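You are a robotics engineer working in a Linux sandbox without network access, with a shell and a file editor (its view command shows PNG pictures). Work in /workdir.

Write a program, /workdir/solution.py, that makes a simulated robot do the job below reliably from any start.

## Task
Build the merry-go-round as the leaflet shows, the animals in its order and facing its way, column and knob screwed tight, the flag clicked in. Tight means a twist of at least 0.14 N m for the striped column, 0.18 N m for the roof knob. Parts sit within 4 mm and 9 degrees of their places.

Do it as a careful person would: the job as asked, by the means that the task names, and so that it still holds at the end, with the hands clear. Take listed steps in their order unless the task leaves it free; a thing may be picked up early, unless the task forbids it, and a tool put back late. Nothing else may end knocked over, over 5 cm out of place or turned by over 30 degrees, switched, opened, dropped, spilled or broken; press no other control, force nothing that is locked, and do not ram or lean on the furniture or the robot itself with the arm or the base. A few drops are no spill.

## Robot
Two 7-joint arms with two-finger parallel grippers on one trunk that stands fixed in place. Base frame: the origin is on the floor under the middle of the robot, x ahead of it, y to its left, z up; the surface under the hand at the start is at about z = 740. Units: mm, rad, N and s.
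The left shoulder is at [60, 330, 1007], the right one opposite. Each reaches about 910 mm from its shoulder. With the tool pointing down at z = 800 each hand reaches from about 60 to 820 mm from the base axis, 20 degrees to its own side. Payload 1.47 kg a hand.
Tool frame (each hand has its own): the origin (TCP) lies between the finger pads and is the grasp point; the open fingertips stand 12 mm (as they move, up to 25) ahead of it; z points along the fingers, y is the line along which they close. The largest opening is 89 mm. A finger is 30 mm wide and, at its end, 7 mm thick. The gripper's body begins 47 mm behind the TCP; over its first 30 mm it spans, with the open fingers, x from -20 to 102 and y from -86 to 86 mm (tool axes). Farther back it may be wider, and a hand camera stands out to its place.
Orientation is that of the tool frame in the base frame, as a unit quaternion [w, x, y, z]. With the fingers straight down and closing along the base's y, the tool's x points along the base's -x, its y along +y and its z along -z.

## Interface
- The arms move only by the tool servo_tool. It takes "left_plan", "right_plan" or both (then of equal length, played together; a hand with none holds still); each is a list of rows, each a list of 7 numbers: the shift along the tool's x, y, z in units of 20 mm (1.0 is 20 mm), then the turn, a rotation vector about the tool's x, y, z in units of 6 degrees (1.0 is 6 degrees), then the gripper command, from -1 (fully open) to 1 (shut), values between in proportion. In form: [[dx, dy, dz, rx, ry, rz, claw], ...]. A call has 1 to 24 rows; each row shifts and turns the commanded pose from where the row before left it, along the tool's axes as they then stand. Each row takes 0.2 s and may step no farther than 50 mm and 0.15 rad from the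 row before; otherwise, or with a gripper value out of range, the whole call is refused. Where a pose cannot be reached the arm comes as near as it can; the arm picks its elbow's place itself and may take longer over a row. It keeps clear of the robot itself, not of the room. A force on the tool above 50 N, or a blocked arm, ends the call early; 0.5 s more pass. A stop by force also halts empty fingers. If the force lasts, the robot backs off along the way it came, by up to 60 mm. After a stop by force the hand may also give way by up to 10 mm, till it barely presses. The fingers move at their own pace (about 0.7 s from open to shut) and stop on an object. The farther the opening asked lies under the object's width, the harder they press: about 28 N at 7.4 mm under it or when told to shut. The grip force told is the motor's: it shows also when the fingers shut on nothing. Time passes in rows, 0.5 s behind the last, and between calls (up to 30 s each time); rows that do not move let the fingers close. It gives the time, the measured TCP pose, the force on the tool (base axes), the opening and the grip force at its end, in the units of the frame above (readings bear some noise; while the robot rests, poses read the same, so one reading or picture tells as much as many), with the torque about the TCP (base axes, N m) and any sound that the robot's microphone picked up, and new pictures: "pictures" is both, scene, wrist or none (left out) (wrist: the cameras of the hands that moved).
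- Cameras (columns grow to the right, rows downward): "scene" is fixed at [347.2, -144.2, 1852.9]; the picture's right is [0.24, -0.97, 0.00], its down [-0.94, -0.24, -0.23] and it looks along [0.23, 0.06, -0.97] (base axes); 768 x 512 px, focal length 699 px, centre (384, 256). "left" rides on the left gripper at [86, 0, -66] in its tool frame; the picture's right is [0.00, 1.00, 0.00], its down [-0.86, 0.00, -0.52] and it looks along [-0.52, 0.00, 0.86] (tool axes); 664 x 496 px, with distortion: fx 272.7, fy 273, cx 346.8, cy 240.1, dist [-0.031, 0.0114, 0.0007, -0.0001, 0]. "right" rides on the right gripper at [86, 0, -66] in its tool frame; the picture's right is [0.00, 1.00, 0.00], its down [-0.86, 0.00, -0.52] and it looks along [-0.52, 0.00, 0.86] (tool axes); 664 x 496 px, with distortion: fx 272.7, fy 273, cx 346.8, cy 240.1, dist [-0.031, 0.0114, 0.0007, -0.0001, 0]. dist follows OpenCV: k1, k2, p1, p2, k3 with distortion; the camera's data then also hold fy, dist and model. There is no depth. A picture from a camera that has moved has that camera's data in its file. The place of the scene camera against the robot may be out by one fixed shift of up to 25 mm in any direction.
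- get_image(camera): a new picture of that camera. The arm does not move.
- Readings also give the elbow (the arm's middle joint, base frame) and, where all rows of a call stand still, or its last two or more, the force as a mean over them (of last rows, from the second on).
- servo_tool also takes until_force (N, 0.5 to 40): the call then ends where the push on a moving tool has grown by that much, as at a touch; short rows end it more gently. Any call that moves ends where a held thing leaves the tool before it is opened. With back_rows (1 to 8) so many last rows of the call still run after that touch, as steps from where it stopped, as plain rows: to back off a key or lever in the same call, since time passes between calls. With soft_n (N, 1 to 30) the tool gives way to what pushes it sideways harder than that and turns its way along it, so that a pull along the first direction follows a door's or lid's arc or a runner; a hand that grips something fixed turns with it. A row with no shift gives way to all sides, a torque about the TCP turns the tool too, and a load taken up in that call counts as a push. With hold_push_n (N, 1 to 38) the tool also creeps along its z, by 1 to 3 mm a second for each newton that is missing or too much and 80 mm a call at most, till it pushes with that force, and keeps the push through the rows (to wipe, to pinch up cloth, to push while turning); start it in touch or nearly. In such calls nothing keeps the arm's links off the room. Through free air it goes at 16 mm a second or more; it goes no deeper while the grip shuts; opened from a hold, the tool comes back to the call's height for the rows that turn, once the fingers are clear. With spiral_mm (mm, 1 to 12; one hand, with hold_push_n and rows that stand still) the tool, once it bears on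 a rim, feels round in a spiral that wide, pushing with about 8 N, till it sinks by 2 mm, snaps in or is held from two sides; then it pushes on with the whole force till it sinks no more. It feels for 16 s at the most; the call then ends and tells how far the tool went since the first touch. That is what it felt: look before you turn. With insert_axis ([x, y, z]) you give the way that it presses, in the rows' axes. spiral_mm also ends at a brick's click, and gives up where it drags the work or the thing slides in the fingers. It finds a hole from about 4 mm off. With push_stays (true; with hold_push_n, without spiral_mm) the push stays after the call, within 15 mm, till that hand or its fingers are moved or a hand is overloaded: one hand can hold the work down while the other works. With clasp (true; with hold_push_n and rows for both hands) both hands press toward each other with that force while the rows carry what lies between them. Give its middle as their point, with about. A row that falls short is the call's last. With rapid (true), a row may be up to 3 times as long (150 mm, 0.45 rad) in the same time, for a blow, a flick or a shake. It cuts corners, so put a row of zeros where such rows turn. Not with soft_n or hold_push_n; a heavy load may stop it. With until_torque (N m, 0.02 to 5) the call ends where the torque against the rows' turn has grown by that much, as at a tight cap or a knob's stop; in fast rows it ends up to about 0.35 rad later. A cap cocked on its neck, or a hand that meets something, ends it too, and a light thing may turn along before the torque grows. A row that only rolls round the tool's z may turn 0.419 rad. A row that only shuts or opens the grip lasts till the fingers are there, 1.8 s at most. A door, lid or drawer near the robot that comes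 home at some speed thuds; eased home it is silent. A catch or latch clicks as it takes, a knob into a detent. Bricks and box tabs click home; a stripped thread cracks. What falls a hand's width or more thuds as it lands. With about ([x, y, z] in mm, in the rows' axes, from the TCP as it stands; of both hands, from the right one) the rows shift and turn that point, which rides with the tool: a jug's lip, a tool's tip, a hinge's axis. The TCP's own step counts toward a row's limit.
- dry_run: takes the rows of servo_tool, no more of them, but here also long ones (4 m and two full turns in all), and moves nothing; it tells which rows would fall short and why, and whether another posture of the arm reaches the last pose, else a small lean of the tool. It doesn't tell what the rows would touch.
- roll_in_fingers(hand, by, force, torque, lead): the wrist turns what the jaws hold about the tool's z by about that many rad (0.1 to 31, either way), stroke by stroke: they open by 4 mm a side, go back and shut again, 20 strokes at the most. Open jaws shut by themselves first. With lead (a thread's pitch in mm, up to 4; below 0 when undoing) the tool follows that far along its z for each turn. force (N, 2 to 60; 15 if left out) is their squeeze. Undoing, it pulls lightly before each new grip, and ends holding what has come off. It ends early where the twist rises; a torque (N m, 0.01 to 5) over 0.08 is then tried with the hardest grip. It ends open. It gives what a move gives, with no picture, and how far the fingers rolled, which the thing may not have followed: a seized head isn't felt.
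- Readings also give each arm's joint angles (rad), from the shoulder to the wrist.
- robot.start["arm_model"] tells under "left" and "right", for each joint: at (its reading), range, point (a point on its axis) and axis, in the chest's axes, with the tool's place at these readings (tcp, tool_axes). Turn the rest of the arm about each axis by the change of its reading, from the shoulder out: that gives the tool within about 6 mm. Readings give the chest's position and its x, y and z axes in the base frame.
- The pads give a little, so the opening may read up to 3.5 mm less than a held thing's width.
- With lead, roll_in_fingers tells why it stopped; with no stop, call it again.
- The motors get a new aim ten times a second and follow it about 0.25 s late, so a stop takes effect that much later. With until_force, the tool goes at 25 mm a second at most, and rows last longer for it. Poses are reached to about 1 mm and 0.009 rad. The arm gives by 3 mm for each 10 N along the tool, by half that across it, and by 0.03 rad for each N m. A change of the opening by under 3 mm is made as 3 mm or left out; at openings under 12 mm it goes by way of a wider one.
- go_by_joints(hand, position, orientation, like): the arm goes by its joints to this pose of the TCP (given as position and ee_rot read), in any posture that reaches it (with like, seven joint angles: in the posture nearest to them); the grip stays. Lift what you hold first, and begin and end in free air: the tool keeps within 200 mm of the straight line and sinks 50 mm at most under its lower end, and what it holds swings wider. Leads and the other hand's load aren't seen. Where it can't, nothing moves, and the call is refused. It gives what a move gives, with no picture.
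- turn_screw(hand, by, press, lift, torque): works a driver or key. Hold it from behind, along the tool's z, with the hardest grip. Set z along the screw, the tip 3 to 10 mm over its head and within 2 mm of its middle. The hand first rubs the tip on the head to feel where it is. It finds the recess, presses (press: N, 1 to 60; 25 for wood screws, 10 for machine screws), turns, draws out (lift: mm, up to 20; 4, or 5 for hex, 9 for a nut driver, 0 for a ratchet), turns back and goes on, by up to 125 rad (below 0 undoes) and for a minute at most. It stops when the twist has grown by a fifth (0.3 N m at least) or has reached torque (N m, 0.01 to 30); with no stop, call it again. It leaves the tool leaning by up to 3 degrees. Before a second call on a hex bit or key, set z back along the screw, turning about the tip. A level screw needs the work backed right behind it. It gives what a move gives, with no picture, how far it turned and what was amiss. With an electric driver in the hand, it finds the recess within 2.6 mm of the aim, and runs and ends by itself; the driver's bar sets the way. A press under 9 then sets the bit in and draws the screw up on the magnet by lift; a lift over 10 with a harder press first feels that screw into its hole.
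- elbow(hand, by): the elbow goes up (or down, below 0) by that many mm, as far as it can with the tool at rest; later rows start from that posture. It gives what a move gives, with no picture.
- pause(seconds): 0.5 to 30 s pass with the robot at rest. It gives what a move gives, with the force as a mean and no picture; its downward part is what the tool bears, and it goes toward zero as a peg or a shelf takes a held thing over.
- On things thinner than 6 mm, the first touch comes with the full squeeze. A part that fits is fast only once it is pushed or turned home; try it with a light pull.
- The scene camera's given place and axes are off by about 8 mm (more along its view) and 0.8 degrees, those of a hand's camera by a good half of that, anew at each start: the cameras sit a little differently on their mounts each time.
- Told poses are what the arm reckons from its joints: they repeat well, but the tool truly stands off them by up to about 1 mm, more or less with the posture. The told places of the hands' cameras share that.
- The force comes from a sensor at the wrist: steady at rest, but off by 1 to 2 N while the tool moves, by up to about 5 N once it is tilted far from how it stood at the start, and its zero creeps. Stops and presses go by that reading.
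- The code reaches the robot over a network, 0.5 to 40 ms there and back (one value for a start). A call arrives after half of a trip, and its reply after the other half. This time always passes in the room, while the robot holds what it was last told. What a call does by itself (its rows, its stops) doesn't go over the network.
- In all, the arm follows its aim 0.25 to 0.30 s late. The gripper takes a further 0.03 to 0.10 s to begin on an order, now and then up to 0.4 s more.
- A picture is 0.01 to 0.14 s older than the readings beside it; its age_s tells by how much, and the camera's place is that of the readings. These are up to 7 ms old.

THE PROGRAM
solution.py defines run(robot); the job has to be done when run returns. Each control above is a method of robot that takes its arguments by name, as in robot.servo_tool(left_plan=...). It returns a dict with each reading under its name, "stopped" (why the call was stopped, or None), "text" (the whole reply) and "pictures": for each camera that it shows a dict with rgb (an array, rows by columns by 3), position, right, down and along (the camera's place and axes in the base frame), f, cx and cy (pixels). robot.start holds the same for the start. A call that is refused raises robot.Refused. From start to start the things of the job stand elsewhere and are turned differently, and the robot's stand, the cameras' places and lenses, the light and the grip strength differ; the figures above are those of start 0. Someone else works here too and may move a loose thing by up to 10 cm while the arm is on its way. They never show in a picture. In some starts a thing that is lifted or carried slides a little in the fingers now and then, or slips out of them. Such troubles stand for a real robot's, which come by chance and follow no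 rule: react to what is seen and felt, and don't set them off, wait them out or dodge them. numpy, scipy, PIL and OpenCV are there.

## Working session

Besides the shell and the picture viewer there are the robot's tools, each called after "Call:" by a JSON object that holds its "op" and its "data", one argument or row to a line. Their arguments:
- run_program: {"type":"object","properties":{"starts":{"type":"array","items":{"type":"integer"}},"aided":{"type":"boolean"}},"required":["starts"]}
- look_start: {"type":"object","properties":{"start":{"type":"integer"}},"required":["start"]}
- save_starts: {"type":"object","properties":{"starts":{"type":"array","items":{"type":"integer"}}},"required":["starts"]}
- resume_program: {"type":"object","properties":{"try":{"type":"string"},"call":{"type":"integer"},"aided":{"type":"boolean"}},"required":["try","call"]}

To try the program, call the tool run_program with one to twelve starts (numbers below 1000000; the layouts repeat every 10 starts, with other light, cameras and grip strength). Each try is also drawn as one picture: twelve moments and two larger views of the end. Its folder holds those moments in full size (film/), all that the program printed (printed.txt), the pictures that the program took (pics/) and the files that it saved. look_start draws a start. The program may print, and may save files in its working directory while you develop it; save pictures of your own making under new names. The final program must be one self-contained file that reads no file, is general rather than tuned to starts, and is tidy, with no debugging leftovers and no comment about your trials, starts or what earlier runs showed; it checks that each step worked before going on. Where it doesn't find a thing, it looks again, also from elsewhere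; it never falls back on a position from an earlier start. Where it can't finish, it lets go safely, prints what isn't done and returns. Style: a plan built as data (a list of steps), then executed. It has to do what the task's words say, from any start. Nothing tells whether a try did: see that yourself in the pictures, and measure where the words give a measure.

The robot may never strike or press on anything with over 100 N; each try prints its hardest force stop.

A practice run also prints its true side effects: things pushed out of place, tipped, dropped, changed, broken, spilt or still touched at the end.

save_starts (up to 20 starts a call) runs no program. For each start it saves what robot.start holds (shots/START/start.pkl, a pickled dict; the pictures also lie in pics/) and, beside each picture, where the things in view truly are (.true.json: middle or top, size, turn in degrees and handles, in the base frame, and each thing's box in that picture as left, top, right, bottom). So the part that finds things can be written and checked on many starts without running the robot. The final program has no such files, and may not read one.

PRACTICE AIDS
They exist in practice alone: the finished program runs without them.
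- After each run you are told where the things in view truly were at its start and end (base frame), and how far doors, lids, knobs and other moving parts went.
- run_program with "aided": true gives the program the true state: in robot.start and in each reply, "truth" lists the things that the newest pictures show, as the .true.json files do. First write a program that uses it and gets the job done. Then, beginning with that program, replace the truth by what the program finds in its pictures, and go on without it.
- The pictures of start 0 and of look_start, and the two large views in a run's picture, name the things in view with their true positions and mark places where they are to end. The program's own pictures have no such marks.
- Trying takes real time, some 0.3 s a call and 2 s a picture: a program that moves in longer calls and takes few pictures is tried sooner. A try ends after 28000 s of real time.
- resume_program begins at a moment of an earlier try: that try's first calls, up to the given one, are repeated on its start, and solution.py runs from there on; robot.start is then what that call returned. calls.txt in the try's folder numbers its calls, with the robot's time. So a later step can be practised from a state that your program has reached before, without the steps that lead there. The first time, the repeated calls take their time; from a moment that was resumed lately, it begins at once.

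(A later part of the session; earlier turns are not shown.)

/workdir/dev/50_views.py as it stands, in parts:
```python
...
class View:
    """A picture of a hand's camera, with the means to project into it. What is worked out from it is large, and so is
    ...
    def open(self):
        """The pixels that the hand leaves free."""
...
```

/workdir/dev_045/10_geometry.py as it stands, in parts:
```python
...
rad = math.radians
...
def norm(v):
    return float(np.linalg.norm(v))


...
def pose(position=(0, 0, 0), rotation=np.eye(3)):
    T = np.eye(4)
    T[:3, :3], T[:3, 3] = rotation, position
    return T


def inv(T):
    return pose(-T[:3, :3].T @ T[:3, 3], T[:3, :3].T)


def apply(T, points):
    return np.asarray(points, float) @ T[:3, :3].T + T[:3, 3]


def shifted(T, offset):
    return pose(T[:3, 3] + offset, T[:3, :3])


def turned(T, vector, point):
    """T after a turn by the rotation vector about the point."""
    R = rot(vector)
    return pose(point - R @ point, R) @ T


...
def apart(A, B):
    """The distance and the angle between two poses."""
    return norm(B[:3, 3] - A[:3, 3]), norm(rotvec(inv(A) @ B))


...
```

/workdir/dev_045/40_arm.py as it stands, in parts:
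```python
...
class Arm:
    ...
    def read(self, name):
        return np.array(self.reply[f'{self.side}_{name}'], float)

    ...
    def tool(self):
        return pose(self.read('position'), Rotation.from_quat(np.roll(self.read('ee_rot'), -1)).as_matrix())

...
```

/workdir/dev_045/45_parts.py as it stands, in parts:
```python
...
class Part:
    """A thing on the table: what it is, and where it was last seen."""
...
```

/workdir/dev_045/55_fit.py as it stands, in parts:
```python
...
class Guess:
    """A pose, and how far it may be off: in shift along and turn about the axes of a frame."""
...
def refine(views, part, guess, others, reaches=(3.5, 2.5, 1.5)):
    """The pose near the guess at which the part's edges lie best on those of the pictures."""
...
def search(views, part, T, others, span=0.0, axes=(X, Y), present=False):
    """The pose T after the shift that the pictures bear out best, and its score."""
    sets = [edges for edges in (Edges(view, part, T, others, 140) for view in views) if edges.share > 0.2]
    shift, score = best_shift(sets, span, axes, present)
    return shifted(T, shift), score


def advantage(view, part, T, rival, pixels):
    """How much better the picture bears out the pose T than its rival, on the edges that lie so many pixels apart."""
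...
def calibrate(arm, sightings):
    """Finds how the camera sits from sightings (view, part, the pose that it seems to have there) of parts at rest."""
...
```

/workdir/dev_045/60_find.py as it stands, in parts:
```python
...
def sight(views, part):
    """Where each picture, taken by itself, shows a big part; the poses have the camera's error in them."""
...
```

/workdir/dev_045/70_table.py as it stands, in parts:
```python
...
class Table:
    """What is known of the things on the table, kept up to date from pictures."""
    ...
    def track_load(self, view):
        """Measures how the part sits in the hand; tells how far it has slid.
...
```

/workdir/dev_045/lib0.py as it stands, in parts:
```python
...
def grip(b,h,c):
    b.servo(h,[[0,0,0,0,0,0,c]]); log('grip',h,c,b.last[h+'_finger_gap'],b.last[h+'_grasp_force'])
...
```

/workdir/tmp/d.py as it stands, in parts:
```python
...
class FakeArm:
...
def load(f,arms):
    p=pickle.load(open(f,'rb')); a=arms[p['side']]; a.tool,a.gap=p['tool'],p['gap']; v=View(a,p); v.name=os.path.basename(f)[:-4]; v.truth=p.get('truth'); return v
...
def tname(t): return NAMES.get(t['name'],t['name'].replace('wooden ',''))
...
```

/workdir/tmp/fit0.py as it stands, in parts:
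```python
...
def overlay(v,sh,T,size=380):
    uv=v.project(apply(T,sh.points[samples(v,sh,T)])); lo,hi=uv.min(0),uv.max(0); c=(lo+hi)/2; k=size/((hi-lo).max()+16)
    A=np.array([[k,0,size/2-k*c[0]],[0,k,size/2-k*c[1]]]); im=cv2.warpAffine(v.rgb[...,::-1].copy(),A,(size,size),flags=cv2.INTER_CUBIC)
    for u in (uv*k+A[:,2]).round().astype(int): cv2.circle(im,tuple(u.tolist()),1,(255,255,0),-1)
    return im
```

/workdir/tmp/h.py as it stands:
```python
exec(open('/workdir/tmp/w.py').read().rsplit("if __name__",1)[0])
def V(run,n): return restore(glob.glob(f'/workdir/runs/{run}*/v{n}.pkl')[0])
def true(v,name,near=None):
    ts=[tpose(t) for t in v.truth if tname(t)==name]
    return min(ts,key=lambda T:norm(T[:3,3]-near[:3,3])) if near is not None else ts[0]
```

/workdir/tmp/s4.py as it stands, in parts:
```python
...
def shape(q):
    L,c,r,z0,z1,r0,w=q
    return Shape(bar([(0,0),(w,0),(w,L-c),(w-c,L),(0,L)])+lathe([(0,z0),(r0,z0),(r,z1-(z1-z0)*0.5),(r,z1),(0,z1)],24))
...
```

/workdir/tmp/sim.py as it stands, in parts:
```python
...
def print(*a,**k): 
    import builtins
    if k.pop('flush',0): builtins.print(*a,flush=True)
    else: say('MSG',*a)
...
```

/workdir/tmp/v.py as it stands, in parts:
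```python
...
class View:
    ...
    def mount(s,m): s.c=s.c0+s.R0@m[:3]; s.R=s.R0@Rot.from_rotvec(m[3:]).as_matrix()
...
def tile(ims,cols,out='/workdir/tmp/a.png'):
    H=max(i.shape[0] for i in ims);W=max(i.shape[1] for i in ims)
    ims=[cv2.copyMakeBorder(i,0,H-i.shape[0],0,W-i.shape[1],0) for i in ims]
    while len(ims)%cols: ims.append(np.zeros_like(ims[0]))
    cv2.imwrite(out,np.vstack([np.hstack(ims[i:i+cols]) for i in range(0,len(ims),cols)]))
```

```bash
cd /workdir && grep -H 'SLID' runs/0*/log.txt | python3 -c "
import sys,re,numpy as np
for l in sys.stdin:
    m=re.search(r'SLID (.*?) \[(.*?)\]',l); v=np.array(m[2].split(),float)
    if np.linalg.norm(v)>9 and m[1]!='roof': print(re.sub(' +',' ',l.strip())[5:130])
"; for r in $(grep -l 'SLID rabbit \[ *-9.7' runs/04*/log.txt) $(grep -l 'SLID elephant \[ *-9.2' runs/04*/log.txt); do echo $r; grep -A22 -E 'SLID (rabbit \[ *-9.7|elephant \[ *-9.2)' $r | cut -c1-170; done; ls tmp/*.py | tr '\n' ' '; grep -l track_load tmp/*.py
```

```text
036_start63/log.txt: 211 ?? SLID column [-0.7 1.4 21.4] down is [ 0.3 -0. 1. ] tilt 91
040_start78/log.txt: 579 ?? SLID elephant [-9.2 1.2 12.7] down is [-0.6 0. 0.8] tilt 12
043_start101/log.txt: 411 ?? SLID rabbit [-9.7 0. 22.4] down is [-0.6 -0. 0.8] tilt 1
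044_start113/log.txt: 443 ?? SLID rabbit [-9.5 -0.8 12.6] down is [-0.6 -0. 0.8] tilt 1
045_start123/log.txt: 480 ?? SLID pony [-4.4 1.8 12. ] down is [-0.6 0. 0.8] tilt 4
045_start124/log.txt: 675 ?? SLID lion [-14.3 -0.6 19.2] down is [-0.6 -0. 0.8] tilt 7
045_start125/log.txt: 546 ?? SLID lion [-10.5 0. 19.6] down is [-0.6 -0. 0.8] tilt 9
runs/043_start101/log.txt
 411  ?? SLID rabbit [-9.7  0.  22.4] down is [-0.6 -0.   0.8] tilt 1
 411  track_load v411 -> (11.13,0.01) rabbit off [-2.4 -5.4 12.7] yaw -1 tilt 1/0.2
 411  lookout v411 site(pole,3) -> [501 -49 911]z[ 3 -5 -8]x[ 4 -7  6] 
 417  elbow l 121 [ 0.2  0.2  0.5  2.2  0.7  0.2 -1. ]
 418  track_load v418 -> (11.73,0.01) rabbit off [-1.2  0.6  2.9] yaw -0 tilt 1/0.2
 418  track_toy v418 -> True platform off [-0.8 -0.8  0.3] yaw -0 tilt 0/0.0
 418  track_upright v418 pole -> 0.66 pole off [-0.6 -0.5 -0.4] yaw -0 tilt 0/0.2
 422  track_toy v422 7.00 -> True platform off [-0.8 -0.8  0.3] yaw -0 tilt 0/0.0
 422  track_load v422 -> (0.51,0.01) rabbit off [-0.6 -0.1  2.3] yaw 0 tilt 2/0.4
 422 enter L site(pole,3) rabbit
 426  sink L site(pole,3) 63 -> True h 61.3 F [0.5 1.2 0.5]
 426 lower L site(pole,3)
 428   servo l [546.2 -69.9 876.8] F [0.1 0.8 2.5] gap 19.9 stopped in row 7 (left hand): touch
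 428  sink L site(pole,3) 0.50 -> True h 1.5 F [0.1 0.8 2.5]
 429 servo l [546.8 -68.7 876. ] F [0.8 1.2 0.2] gap 28.3 
 430 confirm L rabbit
 431  track_toy v431 -> True platform off [-0.2 -0.6  0.3] yaw -1 tilt 0/0.0
 431  track_upright v431 rabbit -> 0.84 rabbit off [-0.9  0.9 -1. ] yaw 2 tilt 1/0.2
 431 == step 10 lion t=814.7 cpu=110 pics=87
 431 arrange [72] lion -> 5.7 L (20, 0, 36, 0, -14) site(pole,0) spin 0 
 431 pick L lion (20, 0, 36, 0, -14)
 436  relocate v436 lion -> True lion off [-0.4 -1.   0.3] yaw -0 tilt 0/0.0
 438  relocate v438 lion -> True lion off [-0.4 -0.8  0.5] yaw 0 tilt 0/0.0
runs/040_start78/log.txt
 579  ?? SLID elephant [-9.2  1.2 12.7] down is [-0.6  0.   0.8] tilt 12
 579  track_load v579 -> (12.14,0.00) elephant off [-0.1  0.3  4.5] yaw -0 tilt 12/0.5
 579  track_toy v579 -> True platform off [ 0.5 -0.7  0.3] yaw 1 tilt 0/0.1
 579  track_upright v579 pole -> 0.74 pole off [ 0.1 -1.2 -0.4] yaw 1 tilt 1/0.6
 583  track_load v583 -> (6.71,0.19) elephant off [-0.7  0.  -0.8] yaw -0 tilt 13/11.0
 586  track_load v586 -> (0.04,0.00) elephant off [-1.5 -0.3 -0.7] yaw -0 tilt 2/0.5
 586 enter R site(pole,1) elephant
 590  sink R site(pole,1) 63 -> True h 61.3 F [-1.   0.1  0.9]
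 590 lower R site(pole,1)
 592  sink R site(pole,1) 0.50 -> True h -0.4 F [-1.3  0.  -0.1]
 594 confirm R elephant
 595  track_toy v595 -> True platform off [ 0.3 -0.3  0.3] yaw 0 tilt 0/0.1
 595  track_upright v595 elephant -> 0.85 elephant off [ 1.5 -0.9  0.6] yaw -1 tilt 3/0.6
 595 == step 9 rabbit t=1122.8 cpu=144 pics=124
 595 arrange [72] rabbit -> 3.0 L (20, 180, 36, 0, 0) site(pole,2) spin 0 
 595 pick L rabbit (20, 180, 36, 0, 0)
 599  elbow r 230 [-0.7 -0.6 -0.2  2.4  0.8  1.6 -1.9]
 605  relocate v605 rabbit -> True rabbit off [-0.2  1.1 -0.8] yaw 1 tilt 0/0.1
 607  relocate v607 rabbit -> True rabbit off [ 0.2  1.1 -0.7] yaw 1 tilt 0/0.2
 611 line_up L site(pole,2)
 612  track_load v612 -> (0.54,0.00) rabbit off [-0.6  0.9  0.4] yaw -1 tilt 0/0.5
 612  lookout v612 site(pole,2) -> [469 -68 911]z[ 2  5 -8]x[3 8 6] 
 616  elbow l 129 [ 0.9  0.7  0.2  1.1 -0.6  1.8  2.3]
tmp/25_models_param.py tmp/ba.py tmp/c2.py tmp/c3.py tmp/cal5.py tmp/d.py tmp/e.py tmp/e1.py tmp/ed.py tmp/ed1.py tmp/ed2.py tmp/ed3.py tmp/ed4.py tmp/ed5.py tmp/edit1.py tmp/edit2.py tmp/edit3.py tmp/en.py tmp/f1.py tmp/f2.py tmp/f3.py tmp/f4.py tmp/f5.py tmp/fit0.py tmp/g1.py tmp/h.py tmp/k1.py tmp/k2.py tmp/k3.py tmp/k4.py tmp/k5.py tmp/k6.py tmp/k7.py tmp/lr.py tmp/m.py tmp/mem.py tmp/mv.py tmp/mv2.py tmp/n1.py tmp/n2.py tmp/n3.py tmp/n4.py tmp/n5.py tmp/n6.py tmp/n7.py tmp/n8.py tmp/p1.py tmp/p2.py tmp/p3.py tmp/p4.py tmp/p5.py tmp/p6.py tmp/pk.py tmp/q.py tmp/q1.py tmp/q2.py tmp/r1.py tmp/s1.py tmp/s2.py tmp/s3.py tmp/s4.py tmp/s5.py tmp/s6.py tmp/sim.py tmp/sl.py tmp/sl2.py tmp/st.py tmp/t1.py tmp/t2.py tmp/t3.py tmp/t4.py tmp/t5.py tmp/tour.py tmp/tr.py tmp/u.py tmp/v.py tmp/w.py tmp/w2.py tmp/ed1.py
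tmp/edit1.py
tmp/edit2.py
tmp/k2.py
tmp/k6.py
tmp/s2.py
tmp/s6.py
tmp/sim.py
tmp/sl.py
tmp/sl2.py
```

```bash
cd /workdir && cat tmp/sl2.py; for a in "044_start113 443" "045_start123 480" "045_start124 675" "045_start125 546"; do set -- $a; echo $1; grep -A14 -E "^ *$2 .*SLID" runs/$1/log.txt | grep -vE 'elbow|track_toy|lookout' | cut -c1-130; done; python3 - <<'E'
import pickle
p=pickle.load(open('/workdir/runs/045_start124/v675.pkl','rb'))
print([t for t in p['truth'] if 'lion' in t['name']])
E
```

```text
exec(open('/workdir/tmp/h.py').read())
import collections,re
D=collections.defaultdict(list)
def adv(view, part, T, rival,thr):
    scores = []
    for own, other in ((T, rival), (rival, T)):
        edges = Edges(view, part, own, (), 900)
        differ = np.abs(((view.project(apply(other, edges.own)) - edges.pixels) * edges.normals).sum(1)) > thr
        scores.append(edges.fits(np.zeros((1, 3)), True)[differ].sum() / (differ.sum() + 4))
    return scores[0] - scores[1]
for run in sys.argv[1:]:
    for n in re.findall(r'track_load v(\d+)',open(f'/workdir/runs/{run}/log.txt').read()):
        if not os.path.exists(f'/workdir/runs/{run}/v{n}.pkl'): continue
        v,tab=V(run,n); a=v.arm; p=a.load; h=a.hold.copy()
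        ts=[t for t in v.truth if tname(t)==p.name]
        if not ts or p.name not in ('pole','elephant','lion','pony'): continue
        c=np.array(min(ts,key=lambda t:norm(t['centre']-apply(v.tool@h,p.shape.middle)))['centre'])
        e0=(apply(v.tool@h,p.shape.middle)-c); row=[]; frame=v.tool@pose(apply(h,a.grip.point))
        fit=lambda T,slide:refine([v],p,Guess(T,frame,(slide,0.3,slide,0.004,0.004,0.01)),())
        for s in (0,5,9):
            T0=shifted(v.tool@h,Z*(s-e0[2]*(abs(e0[2])>2.5))); stay=fit(T0,.5)
            rs=[shifted(T0,-Z*d) for d in (3,4.5,6,7.5,9,11)]; ad=[adv(v,p,T,stay,1.0) for T in rs]; k=np.argmax(ad); T=fit(rs[k],.5)
            row+=[adv(v,p,T,stay,1.0),(apply(T,p.shape.middle)-c)[2]]
        D[p.name].append(row)
for k,r in D.items():
    r=np.array(r); print(k); 
    for i in (0,2,4): print('   adv',np.quantile(r[:,i],[0,.1,.25,.5,.9,1]).round(2),'err',np.quantile(r[:,i+1],[0,.1,.5,.9,1]).round(1))
044_start113
 443  ?? SLID rabbit [-9.5 -0.8 12.6] down is [-0.6 -0.   0.8] tilt 1
 443  track_load v443 -> (12.23,0.00) rabbit off [-0.3 -0.4  4.1] yaw 1 tilt 1/0.2
 443  track_upright v443 pole -> 0.71 pole off [-1.7 -0.4 -0.4] yaw 1 tilt 1/0.4
 447  track_load v447 -> (0.97,0.00) rabbit off [-0.5  0.2  2.9] yaw -0 tilt 1/0.3
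 447 enter L site(pole,0) rabbit
 451  sink L site(pole,0) 63 -> True h 61.3 F [1.5 0.4 2.3]
 451 lower L site(pole,0)
 453   servo l [553.5  -8.9 868.5] F [1.8 0.7 4.4] gap 20.0 stopped in row 7 (left hand): touch
 453  sink L site(pole,0) 0.50 -> True h 2.4 F [1.8 0.7 4.4]
 454 servo l [553.1  -8.9 868.2] F [1.8 0.6 2.5] gap 28.4 
 455 confirm L rabbit
 456  track_upright v456 rabbit -> 0.86 rabbit off [-1.7 -0.7 -1.2] yaw 1 tilt 1/0.0
045_start123
 480  ?? SLID pony [-4.4  1.8 12. ] down is [-0.6  0.   0.8] tilt 4
 480  track_load v480 -> (8.37,0.01) pony off [-1.9  1.6  4.8] yaw 0 tilt 4/0.3
 480  track_upright v480 pole -> 0.72 pole off [-0.1  1.3 -0.3] yaw 1 tilt 0/0.4
 484  track_load v484 -> (0.73,0.00) pony off [-1.3  0.7  5.4] yaw 0 tilt 4/0.2
 484 enter R site(pole,1) pony
 488   servo r [594.4   2.4 925.1] F [-0.2 -0.5  0.9] gap 20.1 stopped in row 7 (right hand): touch
 489   servo r [594.6   2.5 923.5] F [-0.7 -0.2  3. ] gap 20.1 
 491  sink R site(pole,1) 63 -> True h 62.9 F [-0.6 -0.3  3.4]
 491 lower R site(pole,1)
 492   servo r [594.5   2.5 918.3] F [-0.4 -0.6 -1.2] gap 20.1 stopped in row 4 (right hand): touch
 493   servo r [594.6   2.8 917.1] F [-0.3 -0.3  0.4] gap 20.1 
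 496   servo r [594.9   2.  864.1] F [-0.3 -0.6  0.9] gap 20.1 stopped in row 7 (right hand): touch
 497   servo r [595.1   1.9 863.2] F [-0.9 -1.2  3.5] gap 20.1 
045_start124
 675  ?? SLID lion [-14.3  -0.6  19.2] down is [-0.6 -0.   0.8] tilt 7
 675  track_load v675 -> (3.69,0.00) lion off [ 0.8 -0.3 20.3] yaw -1 tilt 7/0.1
 679  track_load v679 -> (0.14,0.00) lion off [ 0.4 -1.4 20.2] yaw -1 tilt 7/0.2
 679  track_upright v679 pole -> 0.71 pole off [ 0.1 -1.1 -0.8] yaw -0 tilt 1/0.5
 683  track_load v683 -> (0.35,0.00) lion off [-0.1 -1.1 20.9] yaw -0 tilt 7/0.8
 683 enter L site(pole,2) lion
 686   servo l [566.8  30.5 937.8] F [0.5 0.  0.2] gap 19.9 stopped in row 4 (left hand): touch
 687   servo l [566.5  30.7 934.3] F [ 0.6 -0.2 -0.2] gap 19.9 
 690  sink L site(pole,2) 63 -> True h 61.4 F [ 0.3 -0.1  0.5]
 690 lower L site(pole,2)
 691   servo l [567.4  30.9 875.5] F [0.7 0.  2.3] gap 19.9 stopped in row 18 (left hand): touch
 692   servo l [567.3  31.  874.9] F [0.3 0.1 5.3] gap 19.9 
045_start125
 546  ?? SLID lion [-10.5   0.   19.6] down is [-0.6 -0.   0.8] tilt 9
 546  track_load v546 -> (10.83,0.00) lion off [-0.9  5.3 11.5] yaw 0 tilt 9/0.4
 550  track_load v550 -> (0.23,0.00) lion off [-4.1  2.3 11.8] yaw 0 tilt 9/0.4
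 550  track_upright v550 pole -> 0.70 pole off [-0.5 -0.1 -0.4] yaw -0 tilt 0/0.2
 552  ?? practice drop lion [612.3  31.5 979.3]
 555  travel failed L [ 607   34 1006]z[ 5 -2 -8]x[ 8 -3  6] [607  34 959]z[ 5 -2 -8]x[ 8 -3  6] [ 0.6  0.1 -0.1  2.  -0.1  0.4  0
 555  !! Dropped the lion slipped out of the fingers
 557 confirm L lion
 558  track_upright v558 lion -> 0.82 lion off [-0.5  0.1  0.3] yaw -0 tilt 1/0.1
 558 == step 11 roof t=1106.6 cpu=216 pics=112
 558 arrange [72] roof -> 0.6 R (36, 0, 0, 0, 0) site(column,None) spin 0 
 558 inspect R column
[{'name': 'wooden lion', 'centre': [623.0, 472.0, 771.0], 'size': [72.0, 20.0, 57.0], 'yaw': -136.0, 'tilt': 7, 'foot_top_z': [739.0, 803.0]}]
```

```bash
cd /workdir && cat dev/60_find.py | sed -n 1,209p; cat dev/65_space.py
```

```text
# ---------------------------------------------------------------------------------------------------- finding

SEEN = 0.5                  # the score from which a part counts as seen where it is expected ...
FOUND = 0.62                # ... and where it is not
PLAIN = 0.82                # the score from which there is no better pose to look for
TABLE_AREA = np.array([(230, -760), (960, 690)])
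GAPS = {'roof': 22, 'column': 7, 'flag': 10}        # half of how far apart the patches of one part may lie


def silhouette(view, parts):
    """The pixels that these parts cover."""
    mask = np.zeros_like(view.open)
    for part in parts:
        for triangle in view.project(apply(part.pose, part.shape.triangles)).clip(-3e3, 3e3):
            cv2.fillConvexPoly(mask, triangle.round().astype(np.int32), 1)
    return cv2.dilate(mask, np.ones((5, 5), np.uint8)) > 0


def patches(view, part, neighbours=()):
    """The middle and the length, in pixels, of each patch of the part's colour that lies outside its neighbours."""
    mask = ((view.tint(part.kind.colours[:1]) > 0.5) * view.open * ~silhouette(view, neighbours)).astype(np.uint8)
    size = 2 * round(view.scale(np.r_[view.eye[:2, 3], TABLE_Z]) * GAPS.get(part.name, 1)) + 1
    mask = cv2.morphologyEx(mask, cv2.MORPH_OPEN, np.ones((3, 3), np.uint8)) if neighbours else mask
    mask = cv2.morphologyEx(mask, cv2.MORPH_CLOSE, cv2.getStructuringElement(cv2.MORPH_ELLIPSE, (size, size)))
    contours = cv2.findContours(mask, cv2.RETR_EXTERNAL, cv2.CHAIN_APPROX_NONE)[0]
    return [(pixel, max(sides)) for pixel, sides, _ in (cv2.minAreaRect(c) for c in contours if len(c) >= 14)]


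def spots(view, part, height, others):
    """Where at that height the middle of the part may be, judged by the patches of its colour."""
    found, eye, colour = [], view.eye[:3, 3], part.kind.colours[0]
    others = [other for other in others if other is not part and other.pose is not None]
    alike = tuple(other for other in others if colour in other.kind.colours or other.name == 'holder')
    beside_alike = [] if part.lost_at is None else patches(view, part, alike)
    for pixel, length in dict.fromkeys(patches(view, part) + beside_alike):
        point, behind = view.at_height(pixel, height), view.at_height(pixel, TABLE_Z)
        if point is None or (point[:2] < TABLE_AREA[0]).any() or (point[:2] > TABLE_AREA[1]).any():
            continue
        if 0.6 * part.extents[1] < length / view.scale(point) < 1.45 * part.extents[2] + 8 and not any(
                norm(other.middle - point) < 22 and other.name != 'holder'
                or hidden(other.shape, other.pose, eye, [behind if colour in other.kind.colours else point])[0]
                for other in others):
            found.append(point)
    return found


def perches(views, part, others):
    """Points, at any height, where two pictures both show a patch that may be the part; the likeliest first."""
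    pairs = [(norm(a - b), (a + b) / 2) for height in TABLE_Z + np.arange(5, 170, 4)
             for one, other in itertools.combinations([spots(view, part, height, others) for view in views], 2)
             for a in one for b in other]
    places = []
    for miss, point in sorted(pairs, key=lambda pair: pair[0]):
        if miss < 6 + 0.1 * part.shape.radius and all(norm((point - place)[:2]) > 25 for place in places):
            places.append(point)
    return places


def nearest_views(views, point, count):
    views = [view for view in views if view.shows(point[None])[0]]
    return sorted(views, key=lambda view: norm(view.eye[:3, 3] - point))[:count]


def settle(views, part, T, others, span, present=False):
    """The best pose on the table near T, and its score."""
    T = search(views, part, T, others, span, present=present)[0]
    racked = part.kind.lift and T[2, 2] > 0.98
    T = refine(views, part, on_table(T, 0.015, 0.02) if racked else on_table(T), others)
    return search(views, part, T, others, present=present)


def evidence(sets, score):
    """The score as weighed by the length of the edges in sight, so that no pose wins by hiding its misfits."""
    return (score - 0.25) * sum(edges.stride * edges.weights.sum() for edges in sets) ** 0.7


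def ranked(views, part, others, results):
    """Poses with their scores, those with the most evidence first."""
    return sorted(results, key=lambda result: -evidence([Edges(view, part, result[0], others, 140) for view in views],
                                                        result[1]))


def locate(views, part, T, others, span, present=False):
    """Like settle, whichever way the part is turned."""
    def best(T, yaws, span):
        tries = [search(views[:2], part, part.moved(T, apply(T, part.heart), yaw), (), span, present=present)
                 for yaw in yaws]
        return [T for T, score in sorted(tries, key=lambda result: -result[1]) if score > 0.5 * SEEN]

    yaws = part.yaws(T)
    rough = best(T, yaws, span)[:3]
    if len(yaws) > 1:
        rough = [(best(T, yaws[1] * np.linspace(-0.4, 0.4, 5), 3) or [T])[0] for T in rough]
    return ranked(views, part, others, [settle(views, part, T, others, 3, present) for T in rough] or [(T, 0.0)])[0]


def polish(views, part, T, others, present=False):
    """The best pose near T, free to lean and to rise; and its score."""
    for angle in (0.2, 0.1, 0.05):
        T = search(views, part, T, (), 6, (Z, X), present)[0]
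        for axis in (Z, X, Y):
            tries = [turned(T, axis * angle * sign, apply(T, part.heart)) for sign in (0, 1, -1)]
            T = max((search(views, part, T, (), 3, present=present) for T in tries), key=lambda result: result[1])[0]
    T = refine(views, part, Guess(T, pose(apply(T, part.heart)), (9, 9, 9, 0.2, 0.2, 0.2)), others, (5, 3.5, 2.5, 1.5))
    if part.kind.period == ROUND or part.name == 'pole' and abs(T[2, 2]) < 0.9:
        T = T @ pose(0 * X, rot(Z * heading(T[2, :3])))
    return search(views, part, T, others, present=present)


def make_out(views, part, place, others):
    """The best pose, leaning any way, with the part's middle near the place; and its score."""
    leans = sorted(map(part.resting, part.ups()), key=lambda T: apply(T, part.heart)[2])
    leans = leans[:3] + [T for T in leans[3:] if apply(T, part.heart)[2] < place[2] + 15]
    rough = [search(views[:2], part, part.moved(shifted(T, place - apply(T, part.heart)), place, yaw), (),
                    6 + 0.1 * part.shape.radius) for T in leans for yaw in part.yaws(T)]
    rough.sort(key=lambda result: -result[1])
    return ranked(views, part, others, [polish(views, part, T, others) for T, _ in rough[:8]])[0]


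def propped(part, T, others):
    """Whether the part, at the pose T, either lies on the table or touches something else."""
    cloud = apply(T, part.shape.cloud)
    feet, tree = cloud[cloud[:, 2] < TABLE_Z + 3, :2], cKDTree(cloud)
    return len(feet) > 0 and np.ptp(feet, axis=0).max() > 30 or any(
        tree.query(apply(other.pose, other.shape.cloud), distance_upper_bound=9)[0].min() < 9
        for other in others if other is not part and other.pose is not None)


def on_platform(views, pole, platform, others):
    """Poses, with their scores, at which a pole may lie on the platform; against that, only its edges show."""
    views = [view for view in nearest_views(views, platform.middle, 3) if view.scale(platform.middle) > 0.7]
    stance = shifted(pole.resting(pole.kind.falls[0]), Z * (platform.middle[2] - TABLE_Z))
    results = [locate(views, pole, pole.moved(stance, platform.middle + (x, y, 0)), others, 13, True)
               for x, y in itertools.product(range(-84, 85, 24), repeat=2) if 25 < math.hypot(x, y) < 95]
    return [(T, score) for T, score in results if sum(Edges(view, pole, T, others).share > 0.5 for view in views) > 1]


def find(views, part, stances, others, count=1, present=False):
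    """Poses (the best first) at which the pictures show such a part, anywhere on the table in one of the stances.

    A part that was lost may also lie on something, or lean against it.
    """
    results = []
    for stance in stances:
        places = []
        for view in views:
            for point in spots(view, part, apply(stance, part.heart)[2], others):
                if all(norm(point - place) > 14 for place in places):
                    places.append(point)
        results += [locate(nearest_views(views, place, 3), part, part.moved(stance, place), others,
                           6 + 0.14 * part.shape.radius, present) for place in places]

    def plain(T, score):
        return score > PLAIN and max(Edges(view, part, T, others).share for view in views) > 0.8

    if part.lost_at is not None and not any(plain(*result) for result in results):
        odd = [make_out(nearest_views(views, place, 3), part, place, others)
               for place in perches(views, part, others)[:3]]
        for other in others:
            odd += on_platform(views, part, other, others) if (part.name, other.name) == ('pole', 'platform') else []
        results += [(T, score - (0.05 if propped(part, T, others) else 0.18)) for T, score in odd]
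    chosen, results = [], sorted(results, key=lambda result: -result[1])
    for T, score in results if part.lost_at is None else ranked(views, part, others, results):
        if score > (SEEN if present else FOUND) and all(norm(apply(T, part.heart) - apply(other, part.heart)) > 25
                                                        for other in chosen):
            chosen.append(T)
    return chosen[:count]


def sight(views, part):
    """Where each picture, taken by itself, shows a big part; the poses have the camera's error in them."""
    rest, found = part.resting(Z), []
    for view in views:
        for point in spots(view, part, apply(rest, part.heart)[2], ()):
            tries = [search([view], part, part.moved(rest, point, yaw), (), 25) for yaw in part.yaws(rest)]
            T = max(tries, key=lambda result: result[1])[0]
            T = refine([view], part, Guess(T, pose(T[:3, 3]), (15, 15, 15, 0.01, 0.01, 0.3)), (), (5, 3.5, 2.5, 1.5))
            if Edges(view, part, T, ()).share > 0.7 and search([view], part, T, ())[1] > SEEN:
                found.append((view, part, T))
    middle = np.median([T[:2, 3] for _, _, T in found] or [(0, 0)], axis=0)
    return [(view, part, T) for view, _, T in found if norm(T[:2, 3] - middle) < 25]


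def find_leaflet(views, leaflet):
    """The pose at which the leaflet, standing behind the parts, covers most of the white and least of the rest."""
    sheet = leaflet.shape.cloud[:45 * 32].reshape(45, 32, 3)[::4, ::4].reshape(-1, 3)
    best, steps = np.array([800.0, 0.0, 0.0]), np.array([30.0, 40.0, 0.1])
    for counts in ((5, 10, 5), (3, 3, 3), (3, 3, 3)):
        grid = best + steps * np.array(list(itertools.product(*(range(-k, k + 1) for k in counts))))
        points = np.array([apply(pose((x, y, TABLE_Z), rot(Z * yaw)), sheet) for x, y, yaw in grid])
        scores = 0
        for view in views:
            white, pixels = cv2.blur(view.tint(('white',)), (9, 9)), view.project(points)
            scores = scores + (view.shows(points) * (sample(white, pixels.clip(-9, 3e3)) - 0.4)).sum(1)
        best, steps = grid[np.argmax(scores)], steps / 3
    return settle(views, leaflet, pose((*best[:2], TABLE_Z), rot(Z * best[2])), (), 24)


def find_holder(views, holder, poles, others):
    """The holder has one more place than there are poles, at either end of their row."""
    feet = np.array([pole.pose[:3, 3] for pole in poles])
    along = np.linalg.svd(feet - feet.mean(0))[2][0]
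    tries = [holder.moved(holder.resting(Z), feet.mean(0) + side * along * POLE_PITCH / 2, heading(along))
             for side in (1, -1)]
    near = nearest_views(views, feet.mean(0), 4)
    return max((search(near, holder, T, others, 2) for T in tries), key=lambda result: result[1])


# ---------------------------------------------------------------------------------------------------- keeping clear

AMPLE = 30.0                # more room than this makes no difference
TIGHT = 4.5                 # less room than this will not do
ALLOWANCE = np.where(np.arange(len(hand_boxes(0))) < 4, 4.0, 0.0)   # the fingertips, being best known, may go closer
FLOORS = (885, 950, 1010, 1070, 840)        # heights at which a hand may cross the table, the best first


def crowding(room):
    """The cost of having only so much room."""
    return math.inf if room < TIGHT else 8 / room - 8 / AMPLE


def depths(outline, points):
    """How deep, seen from above, each of the points lies inside the convex hull of an outline."""
    sides = ConvexHull(outline).equations
    return -(points[:, :2] @ sides[:, :2].T + sides[:, 2]).max(1)


class Space:
    """The things that a hand, its arm and its load have to keep clear of."""

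    def __init__(self, clouds):
        self.points = np.vstack(clouds)
        self.tree = cKDTree(self.points)

    def hand_room(self, T, gap):
        if (lowest(T, gap) + ALLOWANCE).min() < TABLE_Z + TIGHT + 0.5:
            return 0.0
        boxes, points = hand_boxes(gap), T[:3, :3].T @ self.points.T + inv(T)[:3, 3:]
        near = (points > boxes.min((0, 1))[:, None] - AMPLE) & (points < boxes.max((0, 1))[:, None] + AMPLE)
        return min(AMPLE, (box_distances(boxes, points.compress(near.all(0), 1)) + ALLOWANCE).min())

    def part_room(self, part, T):
        """Where the part touches something, this is the further below 0 the more of it does."""
        distances = self.tree.query(apply(T, part.shape.cloud), distance_upper_bound=AMPLE)[0]
        return min(AMPLE, distances.min()) - 0.2 * (distances < 3).sum()

    def arm_room(self, arm, q):
        """For the forearm and the wrist, taken as a chain of balls."""
        elbow, wrist, flange = arm.joints.forward(np.array(q))[1][:, [3, 5, 6]].transpose(1, 0, 2)
        balls = np.vstack([wrist + share * (end - wrist) for end in (elbow, flange) for share in (0, 0.25, 0.5, 0.75)])
        nearest = min(self.tree.query(balls, distance_upper_bound=100)[0].min(), balls[:, 2].min() - TABLE_Z)
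        return min(AMPLE, nearest - 60)

    def rooms(self, arm, way, q=None):
        """The room that the arm, as it is now and with what it holds, has here and there all along a way."""
        for T in [way[0], *trail(way, 14)][::-1]:
            yield self.hand_room(T, arm.gap)
            if arm.load:
                yield min(self.part_room(arm.load, T @ arm.hold), underside(arm, T) - TABLE_Z) + 4
        yield self.arm_room(arm, arm.joints.solve(way)[0] if q is None else q)

    def room(self, arm, T):
        return min(self.rooms(arm, [T]))

    def lets_pass(self, arm, way, need, q=None):
        return all(room > need for room in self.rooms(arm, way, q))


def underside(arm, T):
    """The height of the lowest point of the hand and its load."""
    load = apply(T @ arm.hold, arm.load.shape.corners)[:, 2].min() if arm.load else math.inf
    return min(lowest(T, arm.gap).min(), load)


def ways_up(arm, T, floor, space):
    """Poses with the hand and its load above the floor that have a free straight way to the pose T."""
    need, inward = min(15, space.room(arm, T) - 1.5), heading(arm.joints.shoulder - T[:3, 3])
    vias = [shifted(T, Z * max(0, floor - underside(arm, T)) + pull * level(inward + rad(side)))
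            for pull, side in ((0, 0), (60, 0), (-60, 0), (130, 0), (80, 55), (80, -55), (-130, 0), (220, 0))]
    for via, strain in zip(vias, arm.joints.solve(vias)[1]):
        if strain < 6 and space.lets_pass(arm, [T, *line(T, via)], need):
            yield via


def crossings(arm, A, B):
    """Ways from A to B, with their postures. The joints turn evenly; a load rather goes straight and rises late."""
    roll, (qa, qb) = arm.read('joint angles')[6], arm.joints.solve([A, B])[0]
    qa[6] = roll + wrap(qa[6] - roll)
    sweep = arm.joints.sweep(A, B, qa, qb)
    shares, (low, high) = np.linspace(0, 1, len(sweep) + 1)[1:], (underside(arm, T) for T in (A, B))
    straight = [pose(blend(A, B, share)[:3, 3], T[:3, :3]) for T, share in zip(sweep, shares)]
    for lateness, track in itertools.product((4, 2, 1) if arm.load else (), (straight, sweep)):
        way = [shifted(T, Z * (low + (high - low) * share ** lateness - underside(arm, T)))
               for T, share in zip(track, shares)]
        postures, strains = arm.joints.solve(way)
        if strains.max() < 8 and np.abs(np.diff([qa, *postures], axis=0)).max() < 0.35:
            yield way, postures
    yield sweep, qa + np.outer(shares, qb - qa)


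def routes(arm, goal, space, carry):
    """Ways to the goal with room to spare, as lists of legs: straight if it is near, else up and across, then down.

    A load may slip, so it sets out at one of the low heights in `carry` if there is room for that.
    """
    start = arm.aim
    distance, angle = apart(start, goal)

    def need(most, *ends):
        return np.clip(min(space.room(arm, T) for T in ends) - 1.5, TIGHT - 1.5, most)

    if distance < 200 and angle < 0.5 and space.lets_pass(arm, [start, *line(start, goal)], need(15, start, goal)):
        yield [line(start, goal)]
    A = B = None
    for low, high in [*itertools.product(carry, (*carry[:1], *FLOORS[:3])), *zip(FLOORS, FLOORS)]:
        A, B = next(ways_up(arm, start, low, space), A), next(ways_up(arm, goal, high, space), B)
        if A is None or B is None or space.room(arm, A) < 13:
            continue
        least = need(20, A, B)
        for across, q in crossings(arm, A, B):
            high_enough = min(underside(arm, T) for T in across) > min(865, low - 10)
            if high_enough and space.lets_pass(arm, [A, *across], least, q):
                yield [line(start, A) + [A] + across] + [line(B, goal)] * (apart(B, goal)[0] > 1)
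```

```bash
cd /workdir && cat > tmp/u1.py <<'E'
# pictures of an unaided run as Views
exec(open('/workdir/tmp/h.py').read())
import json
_v,_=V('045_start124',675); CAM=inv(_v.tool)@_v.told
def U(run,name,arm,gap=88.7):
    f=glob.glob(f'/workdir/runs/{run}/pics/{name}.json')[0]; p=json.load(open(f)); p['rgb']=cv2.imread(f[:-4]+'png')[...,::-1].copy()
    told=pose(p['position'],Rotation.from_matrix(np.transpose([p[k] for k in ('right','down','along')])).as_matrix())
    arm.tool,arm.gap=told@inv(CAM),gap; v=View(arm,p); v.name=name; return v
def cal(run,side):
    a=FakeArm(side); names=sorted(os.path.basename(f)[:-5] for f in glob.glob(f'/workdir/runs/{run}/pics/*_{side}.json'))
    names=[n for n in names if not n.startswith('000')][:9]
    vs=[U(run,n,a) for n in names]; marks=[Part(n) for n in ('base','platform','roof')]
    calibrate(a,[s for p in marks for s in sight(vs,p)]); return a
if __name__=='__main__':
    a=cal('046_start132','right'); print(a.mount[:3,3]); pickle.dump((a.mount,a.gain),open('/workdir/tmp/m132.pkl','wb'))
    ims=[]
    for n in ('499_right','504_right','508_right'):
        v=U('046_start132',n,a,20); p=Part('lion'); g=[g for g in p.kind.grips if g.name==(20,180,36,0,0)][0]
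        a.load,a.grip,a.hold=p,g,inv(g.tool); tab=Table(['base']); print(n,v.tool[:3,2].round(2),(v.tool@a.hold)[:3,2].round(2))
        ims.append(overlay(v,[(p,v.tool@a.hold)],400)); print(tab.track_load(v)); ims.append(overlay(v,[(p,v.tool@a.hold)],400))
    tile(ims[::2]+ims[1::2],3)
E
OMP_NUM_THREADS=1 python3 tmp/u1.py
```

```text
[ 0.38844405 -0.41866929  6.70056551]
499_right [ 0.62  0.01 -0.78] [-0.08  0.23  0.97]
(0.2494119241433577, 0.002749936705973901)
504_right [ 0.59 -0.04 -0.81] [ 0. -0.  1.]
(8.84735112007499, 0.0017388152715466904)
508_right [ 0.58 -0.04 -0.81] [0.01 0.   1.  ]
(7.589290083519009, 0.0015527434876076874)
```

View /workdir/tmp/a.png

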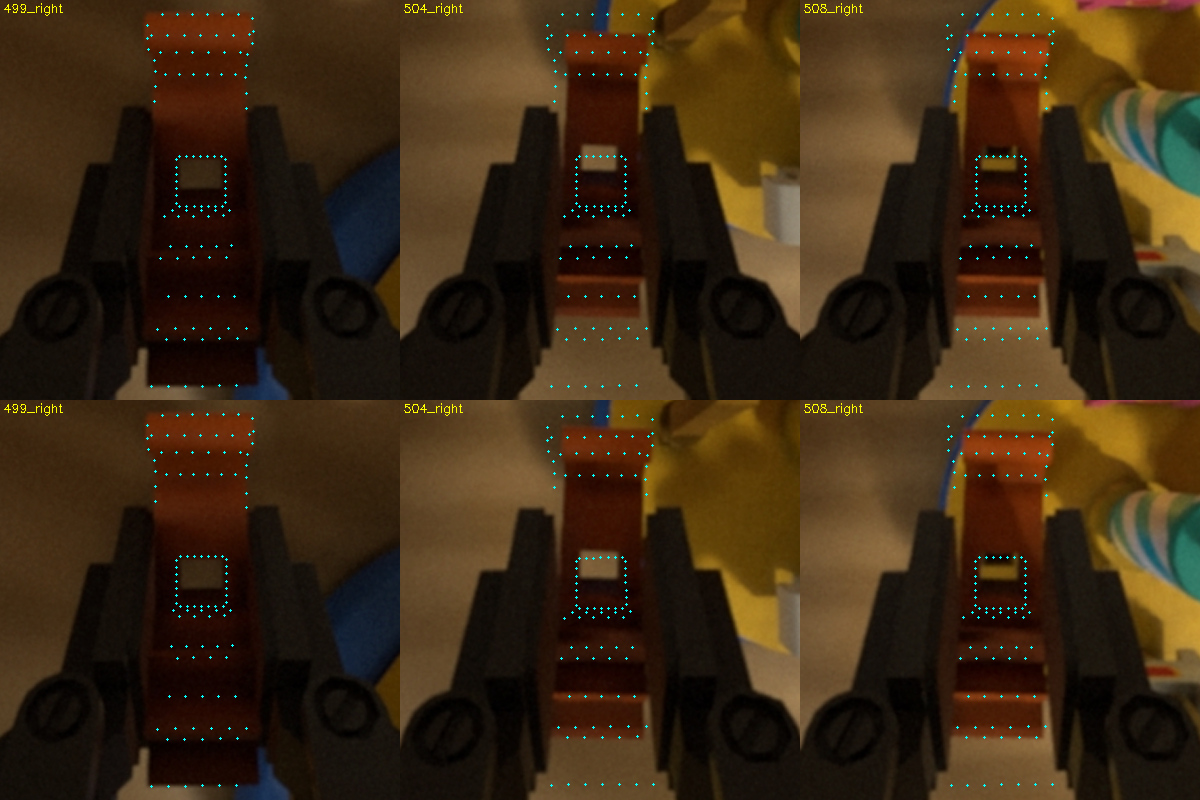

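```bash
cd /workdir && cat > tmp/sl3.py <<'E'
# track_load on all recorded views with truth: old against new
exec(open('/workdir/tmp/h.py').read())
import collections,re
old={}
exec(compile(open('/workdir/dev_045/70_table.py').read(),'old','exec'),dict(globals()),old)
OLD=old['Table'].track_load
def cases(pats):
    for d in sorted(sum((glob.glob(f'/workdir/runs/{p}') for p in pats),[])):
        if os.path.exists(d+'/log.txt'):
            for n in re.findall(r'track_load v(\d+)',open(d+'/log.txt').read()):
                if os.path.exists(f'{d}/v{n}.pkl'): yield os.path.basename(d),n
def err(v,p,T):
    ts=[t for t in v.truth or [] if tname(t)==p.name]
    if not ts: return None
    t=min(ts,key=lambda t:norm(t['centre']-apply(T,p.shape.middle)))
    return np.r_[apply(T,p.shape.middle)-t['centre'],np.degrees(math.acos(min(1,T[2,2])))-t['tilt']].round(1)
if __name__=='__main__':
    N=collections.Counter(); tt=0
    for run,n in cases(sys.argv[1:]):
        v,tab=V(run,n); a=v.arm; p=a.load
        if p is None or err(v,p,v.tool@a.hold) is None: continue
        h=a.hold.copy(); e0=err(v,p,v.tool@h); OLD(tab,v); e1=err(v,p,p.pose); a.hold=h; t=time.process_time(); tab.track_load(v); tt+=time.process_time()-t; e2=err(v,p,p.pose)
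        bad=lambda e:norm(e[:3])>3.5 or abs(e[3])>5
        N['n']+=1; N['before']+=bad(e0); N['old']+=bad(e1); N['new']+=bad(e2)
        if norm(e1-e2)>1.5 or bad(e2): print(run,n,p.name,a.grip.name,'before',e0,'old',e1,'new',e2,'WORSE'*bool(norm(e2)>norm(e1)+1.5),flush=True)
    print(N,tt/N['n'])
E
cat > tmp/sl4.py <<'E'
exec(open('/workdir/tmp/sl3.py').read().rsplit("if __name__",1)[0]); exec(open('/workdir/tmp/u1.py').read().rsplit("if __name__",1)[0])
C=[V(r,n) for r,n in (('036_start63',211),('040_start78',579),('043_start101',411),('044_start113',443),('044_start113',447),('045_start123',480),('045_start123',484),('045_start124',675),('045_start124',679),('045_start124',683),('045_start125',546),('045_start125',550))]
for n in ('504_right','508_right'):
    a=FakeArm('right'); a.mount,a.gain=pickle.load(open('/workdir/tmp/m132.pkl','rb')); v=U('046_start132',n,a,20); p=Part('lion'); g=[g for g in p.kind.grips if g.name==(20,180,36,0,0)][0]; a.load,a.grip,a.hold=p,g,inv(g.tool); v.truth=None; C.append((v,Table(['base'])))
if __name__=='__main__':
  for view,tab in C:
    arm,part=view.arm,view.arm.load
    frame, believed = view.tool @ pose(apply(arm.hold, arm.grip.point)), view.tool @ arm.hold
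    def fit(T, slide=0.5, swivel=0.004):
        return refine([view], part, Guess(T, frame, (slide, 0.3, slide, 0.004, swivel, 0.01)), ())
    stay=fit(believed); print(view.name,part.name,'stay',round(search([view],part,stay,(),present=True)[1],2),err(view,part,stay))
    tries=[(depth,angle,*search([view], part, turned(shifted(believed,-Z*depth), view.tool[:3, 1] * rad(angle), frame[:3, 3]-Z*depth), (), 6, view.tool[:3, [0, 2]].T, True)) for angle in range(-20, 21, 4) for depth in (0,8,16,24)]
    for d,a,T,s in sorted(tries,key=lambda r:-r[3])[:3]:
        F=fit(T,4,.08); print('    ',d,a,round(s,2),err(view,part,T),'fit',round(search([view],part,F,(),present=True)[1],2),err(view,part,F),'adv',round(advantage(view,part,F,stay,2),2),(apply(F,part.heart)-apply(believed,part.heart)).round(1),round(np.degrees(apart(F,believed)[1])))
E
OMP_NUM_THREADS=1 python3 tmp/sl4.py
```

```text
v211 column stay 0.27 [ 2.3 -6.4 21.  -1. ]
     16 0 0.69 [ 1.3  0.6  0.1 -1. ] fit 0.7 [ 1.2  0.1  0.6 -1. ] adv 0.44 [ -1.2   6.2 -19.9] 1
     16 4 0.66 [ 1.3  0.4  1.8 -5. ] fit 0.69 [ 1.2  1.2  1.1 -3.9] adv 0.43 [ -1.1   7.3 -20.9] 3
     24 4 0.63 [ 1.4 -0.2 -1.4 -5. ] fit 0.72 [ 1.2  1.3 -0.9 -2.2] adv 0.47 [ -1.1   7.4 -22. ] 1
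v579 elephant stay 0.35 [ -0.6   0.8  16.1 -11.7]
     16 12 0.69 [-0.6  0.5 -3.5 -0.2] fit 0.7 [-0.5  0.2 -1.1 -1.9] adv 0.48 [ -0.7   0.  -17.7] 10
     24 12 0.69 [-0.9  0.6 -2.7 -0.2] fit 0.63 [-0.5  0.1  0.9 -2.3] adv 0.33 [ -0.7  -0.  -15.7] 10
     24 8 0.66 [-1.   0.6 -1.6 -4.2] fit 0.6 [0.1 0.  0.6 1.3] adv 0.31 [ -0.2  -0.2 -16. ] 14
v411 rabbit stay 0.38 [-2.4 -4.4 23.7 -0.5]
     24 0 0.81 [-0.3 -0.5 -0.4 -0.9] fit 0.82 [-0.1 -0.6 -0.2 -0.7] adv 0.51 [  2.1   4.2 -24. ] 0
     24 4 0.75 [-0.3 -0.5  0.6  3. ] fit 0.72 [ 0.1 -0.9  2.2  3.9] adv 0.42 [  2.3   3.9 -21.6] 5
     24 8 0.72 [ 0.1  0.3 -3.4  7. ] fit 0.76 [ 0.1 -0.1 -2.3  5.8] adv 0.45 [  2.4   4.7 -26.1] 7
v443 rabbit stay 0.32 [-0.2  0.1 16.1 -0.5]
     16 -4 0.71 [-0.8 -0.5 -0.1  2.9] fit 0.71 [-0.5 -0.5  1.6  1.4] adv 0.4 [ -0.   -0.1 -14.7] 3
     24 -4 0.71 [-0.8 -0.5 -0.7  2.9] fit 0.71 [-0.5 -0.5  1.6  1.4] adv 0.4 [ -0.   -0.1 -14.7] 3
     8 -4 0.71 [-0.9 -0.5  1.2  2.9] fit 0.71 [-0.5 -0.5  1.6  1.3] adv 0.39 [ -0.   -0.1 -14.7] 2
v447 rabbit stay 0.63 [-0.5  0.2  2.9 -0.7]
     8 -4 0.67 [-1.   0.2  1.1  2.9] fit 0.68 [-0.7  0.2  1.6  0.4] adv 0.16 [ 0.3 -0.1 -2.1] 2
     0 -4 0.67 [-0.9  0.3  0.4  2.9] fit 0.66 [-0.3  0.3  1.6  3. ] adv 0.03 [ 0.6  0.  -2.2] 4
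     8 0 0.67 [-0.6  0.4  1.6 -0.8] fit 0.68 [-0.7  0.2  1.6  0.4] adv 0.16 [ 0.3 -0.1 -2.1] 2
v480 pony stay 0.38 [-2.2  1.5 13.  -3.7]
     16 4 0.61 [-0.7  0.9 -0.1  0.2] fit 0.62 [-0.2  1.   0.9  0.2] adv 0.3 [  2.   -0.5 -12.2] 4
     8 -12 0.59 [ 2.4 -0.1  2.4  7.8] fit 0.56 [ 3.  -0.1  4.8  9.4] adv 0.24 [ 5.2 -1.5 -8.4] 14
     8 0 0.58 [-0.7  0.9  0.3 -3.8] fit 0.62 [-0.2  1.   0.9  0.2] adv 0.3 [  2.   -0.5 -12.3] 4
v484 pony stay 0.46 [-1.3  0.7  5.4 -3.8]
     8 4 0.58 [-0.5  0.4  0.4 -0.1] fit 0.56 [-0.1  0.3  0.9 -0.1] adv 0.11 [ 1.2 -0.4 -3.9] 4
     8 20 0.58 [-3.1  1.3 -2.1 15.9] fit 0.55 [-3.3  1.5 -3.1 19.4] adv 0.27 [-2.   0.8 -7.8] 23
     0 -16 0.57 [ 3.  -0.8  7.5 12.1] fit 0.46 [ 3.1 -0.8  8.6 14.7] adv 0.01 [ 4.5 -1.5  3.8] 19
v675 lion stay 0.33 [ 0.8 -0.4 23.8 -6.8]
     24 8 0.69 [0.9 0.1 0.7 1. ] fit 0.69 [1.3 0.1 1.3 2.1] adv 0.34 [  0.7   0.3 -22.6] 9
     24 -4 0.69 [-1.1 -1.8 -1.5 -3. ] fit 0.69 [-0.5 -1.6 -1.9 -6.7] adv 0.32 [ -1.1  -1.3 -25.9] 0
     24 0 0.69 [-0.2 -1.  -0.8 -6.9] fit 0.67 [-0.4 -1.4 -1.8 -6.4] adv 0.3 [ -1.   -1.2 -25.8] 1
v679 lion stay 0.45 [ 0.4 -1.4 20.2 -6.8]
     24 0 0.76 [-1.4 -0.6 -2.5 -6.9] fit 0.72 [-0.3 -1.2 -1.1 -3. ] adv 0.24 [ -0.8   0.1 -21.2] 4
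     24 -4 0.76 [-1.9 -0.4 -1.8 -3.1] fit 0.71 [-0.7 -1.  -1.6 -4.6] adv 0.23 [ -1.2   0.3 -21.7] 2
     16 -4 0.75 [-2.  -0.4 -2.6 -3.1] fit 0.71 [-0.7 -1.  -1.6 -4.4] adv 0.23 [ -1.1   0.2 -21.7] 3
v683 lion stay 0.45 [-0.1 -1.1 20.9 -6.2]
     24 -4 0.78 [-2.3 -0.5 -1.3 -3.6] fit 0.72 [-0.9 -0.9 -0.9 -3.6] adv 0.26 [ -1.    0.3 -21.5] 3
     16 -4 0.77 [-2.2 -0.5 -1.1 -3.6] fit 0.73 [-1.  -0.9 -0.9 -3.7] adv 0.26 [ -1.    0.4 -21.5] 3
     24 0 0.76 [-1.8 -0.6 -2.  -6.2] fit 0.73 [-0.6 -0.9 -0.5 -2.6] adv 0.26 [ -0.7   0.3 -21.1] 4
v546 lion stay 0.37 [ 0.1  2.6 22.2 -8.3]
     24 8 0.74 [-0.2  1.6 -1.3 -1. ] fit 0.76 [-0.3  0.3  0.7  1.9] adv 0.37 [  0.2  -2.6 -21.3] 11
     16 12 0.73 [ 0.1 -0.   1.1  3. ] fit 0.76 [-0.2  0.3  0.9  2.2] adv 0.37 [  0.2  -2.7 -21.2] 11
     16 8 0.73 [-0.2  1.3 -0.5 -1. ] fit 0.76 [-0.3  0.3  0.7  1.9] adv 0.37 [  0.1  -2.6 -21.3] 11
v550 lion stay 0.44 [-4.1  2.3 11.8 -8.6]
     16 0 0.64 [-2.1  1.6 -2.  -8.8] fit 0.66 [-1.3  0.6 -1.9 -4.1] adv 0.2 [  2.7  -1.8 -13.5] 5
     16 4 0.63 [-1.4  1.3 -1.7 -5. ] fit 0.64 [-0.3  0.1  0.2  0.5] adv 0.19 [  3.6  -2.2 -11.5] 9
     8 4 0.62 [-1.4  1.3 -1.2 -5. ] fit 0.64 [-0.3  0.2  0.2  0.5] adv 0.19 [  3.6  -2.2 -11.5] 10
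504_right lion stay 0.21 None
     24 -4 0.67 None fit 0.73 None adv 0.45 [ -1.8   0.2 -28. ] 4
     24 -8 0.63 None fit 0.72 None adv 0.45 [ -1.9   0.2 -28. ] 5
     24 0 0.62 None fit 0.72 None adv 0.44 [ -1.4   0.1 -28. ] 2
508_right lion stay 0.33 None
     24 -4 0.66 None fit 0.74 None adv 0.4 [ -2.    0.1 -27.9] 4
     24 0 0.65 None fit 0.74 None adv 0.4 [ -2.    0.1 -27.9] 4
     24 -8 0.64 None fit 0.74 None adv 0.39 [ -2.1   0.1 -28. ] 5
```

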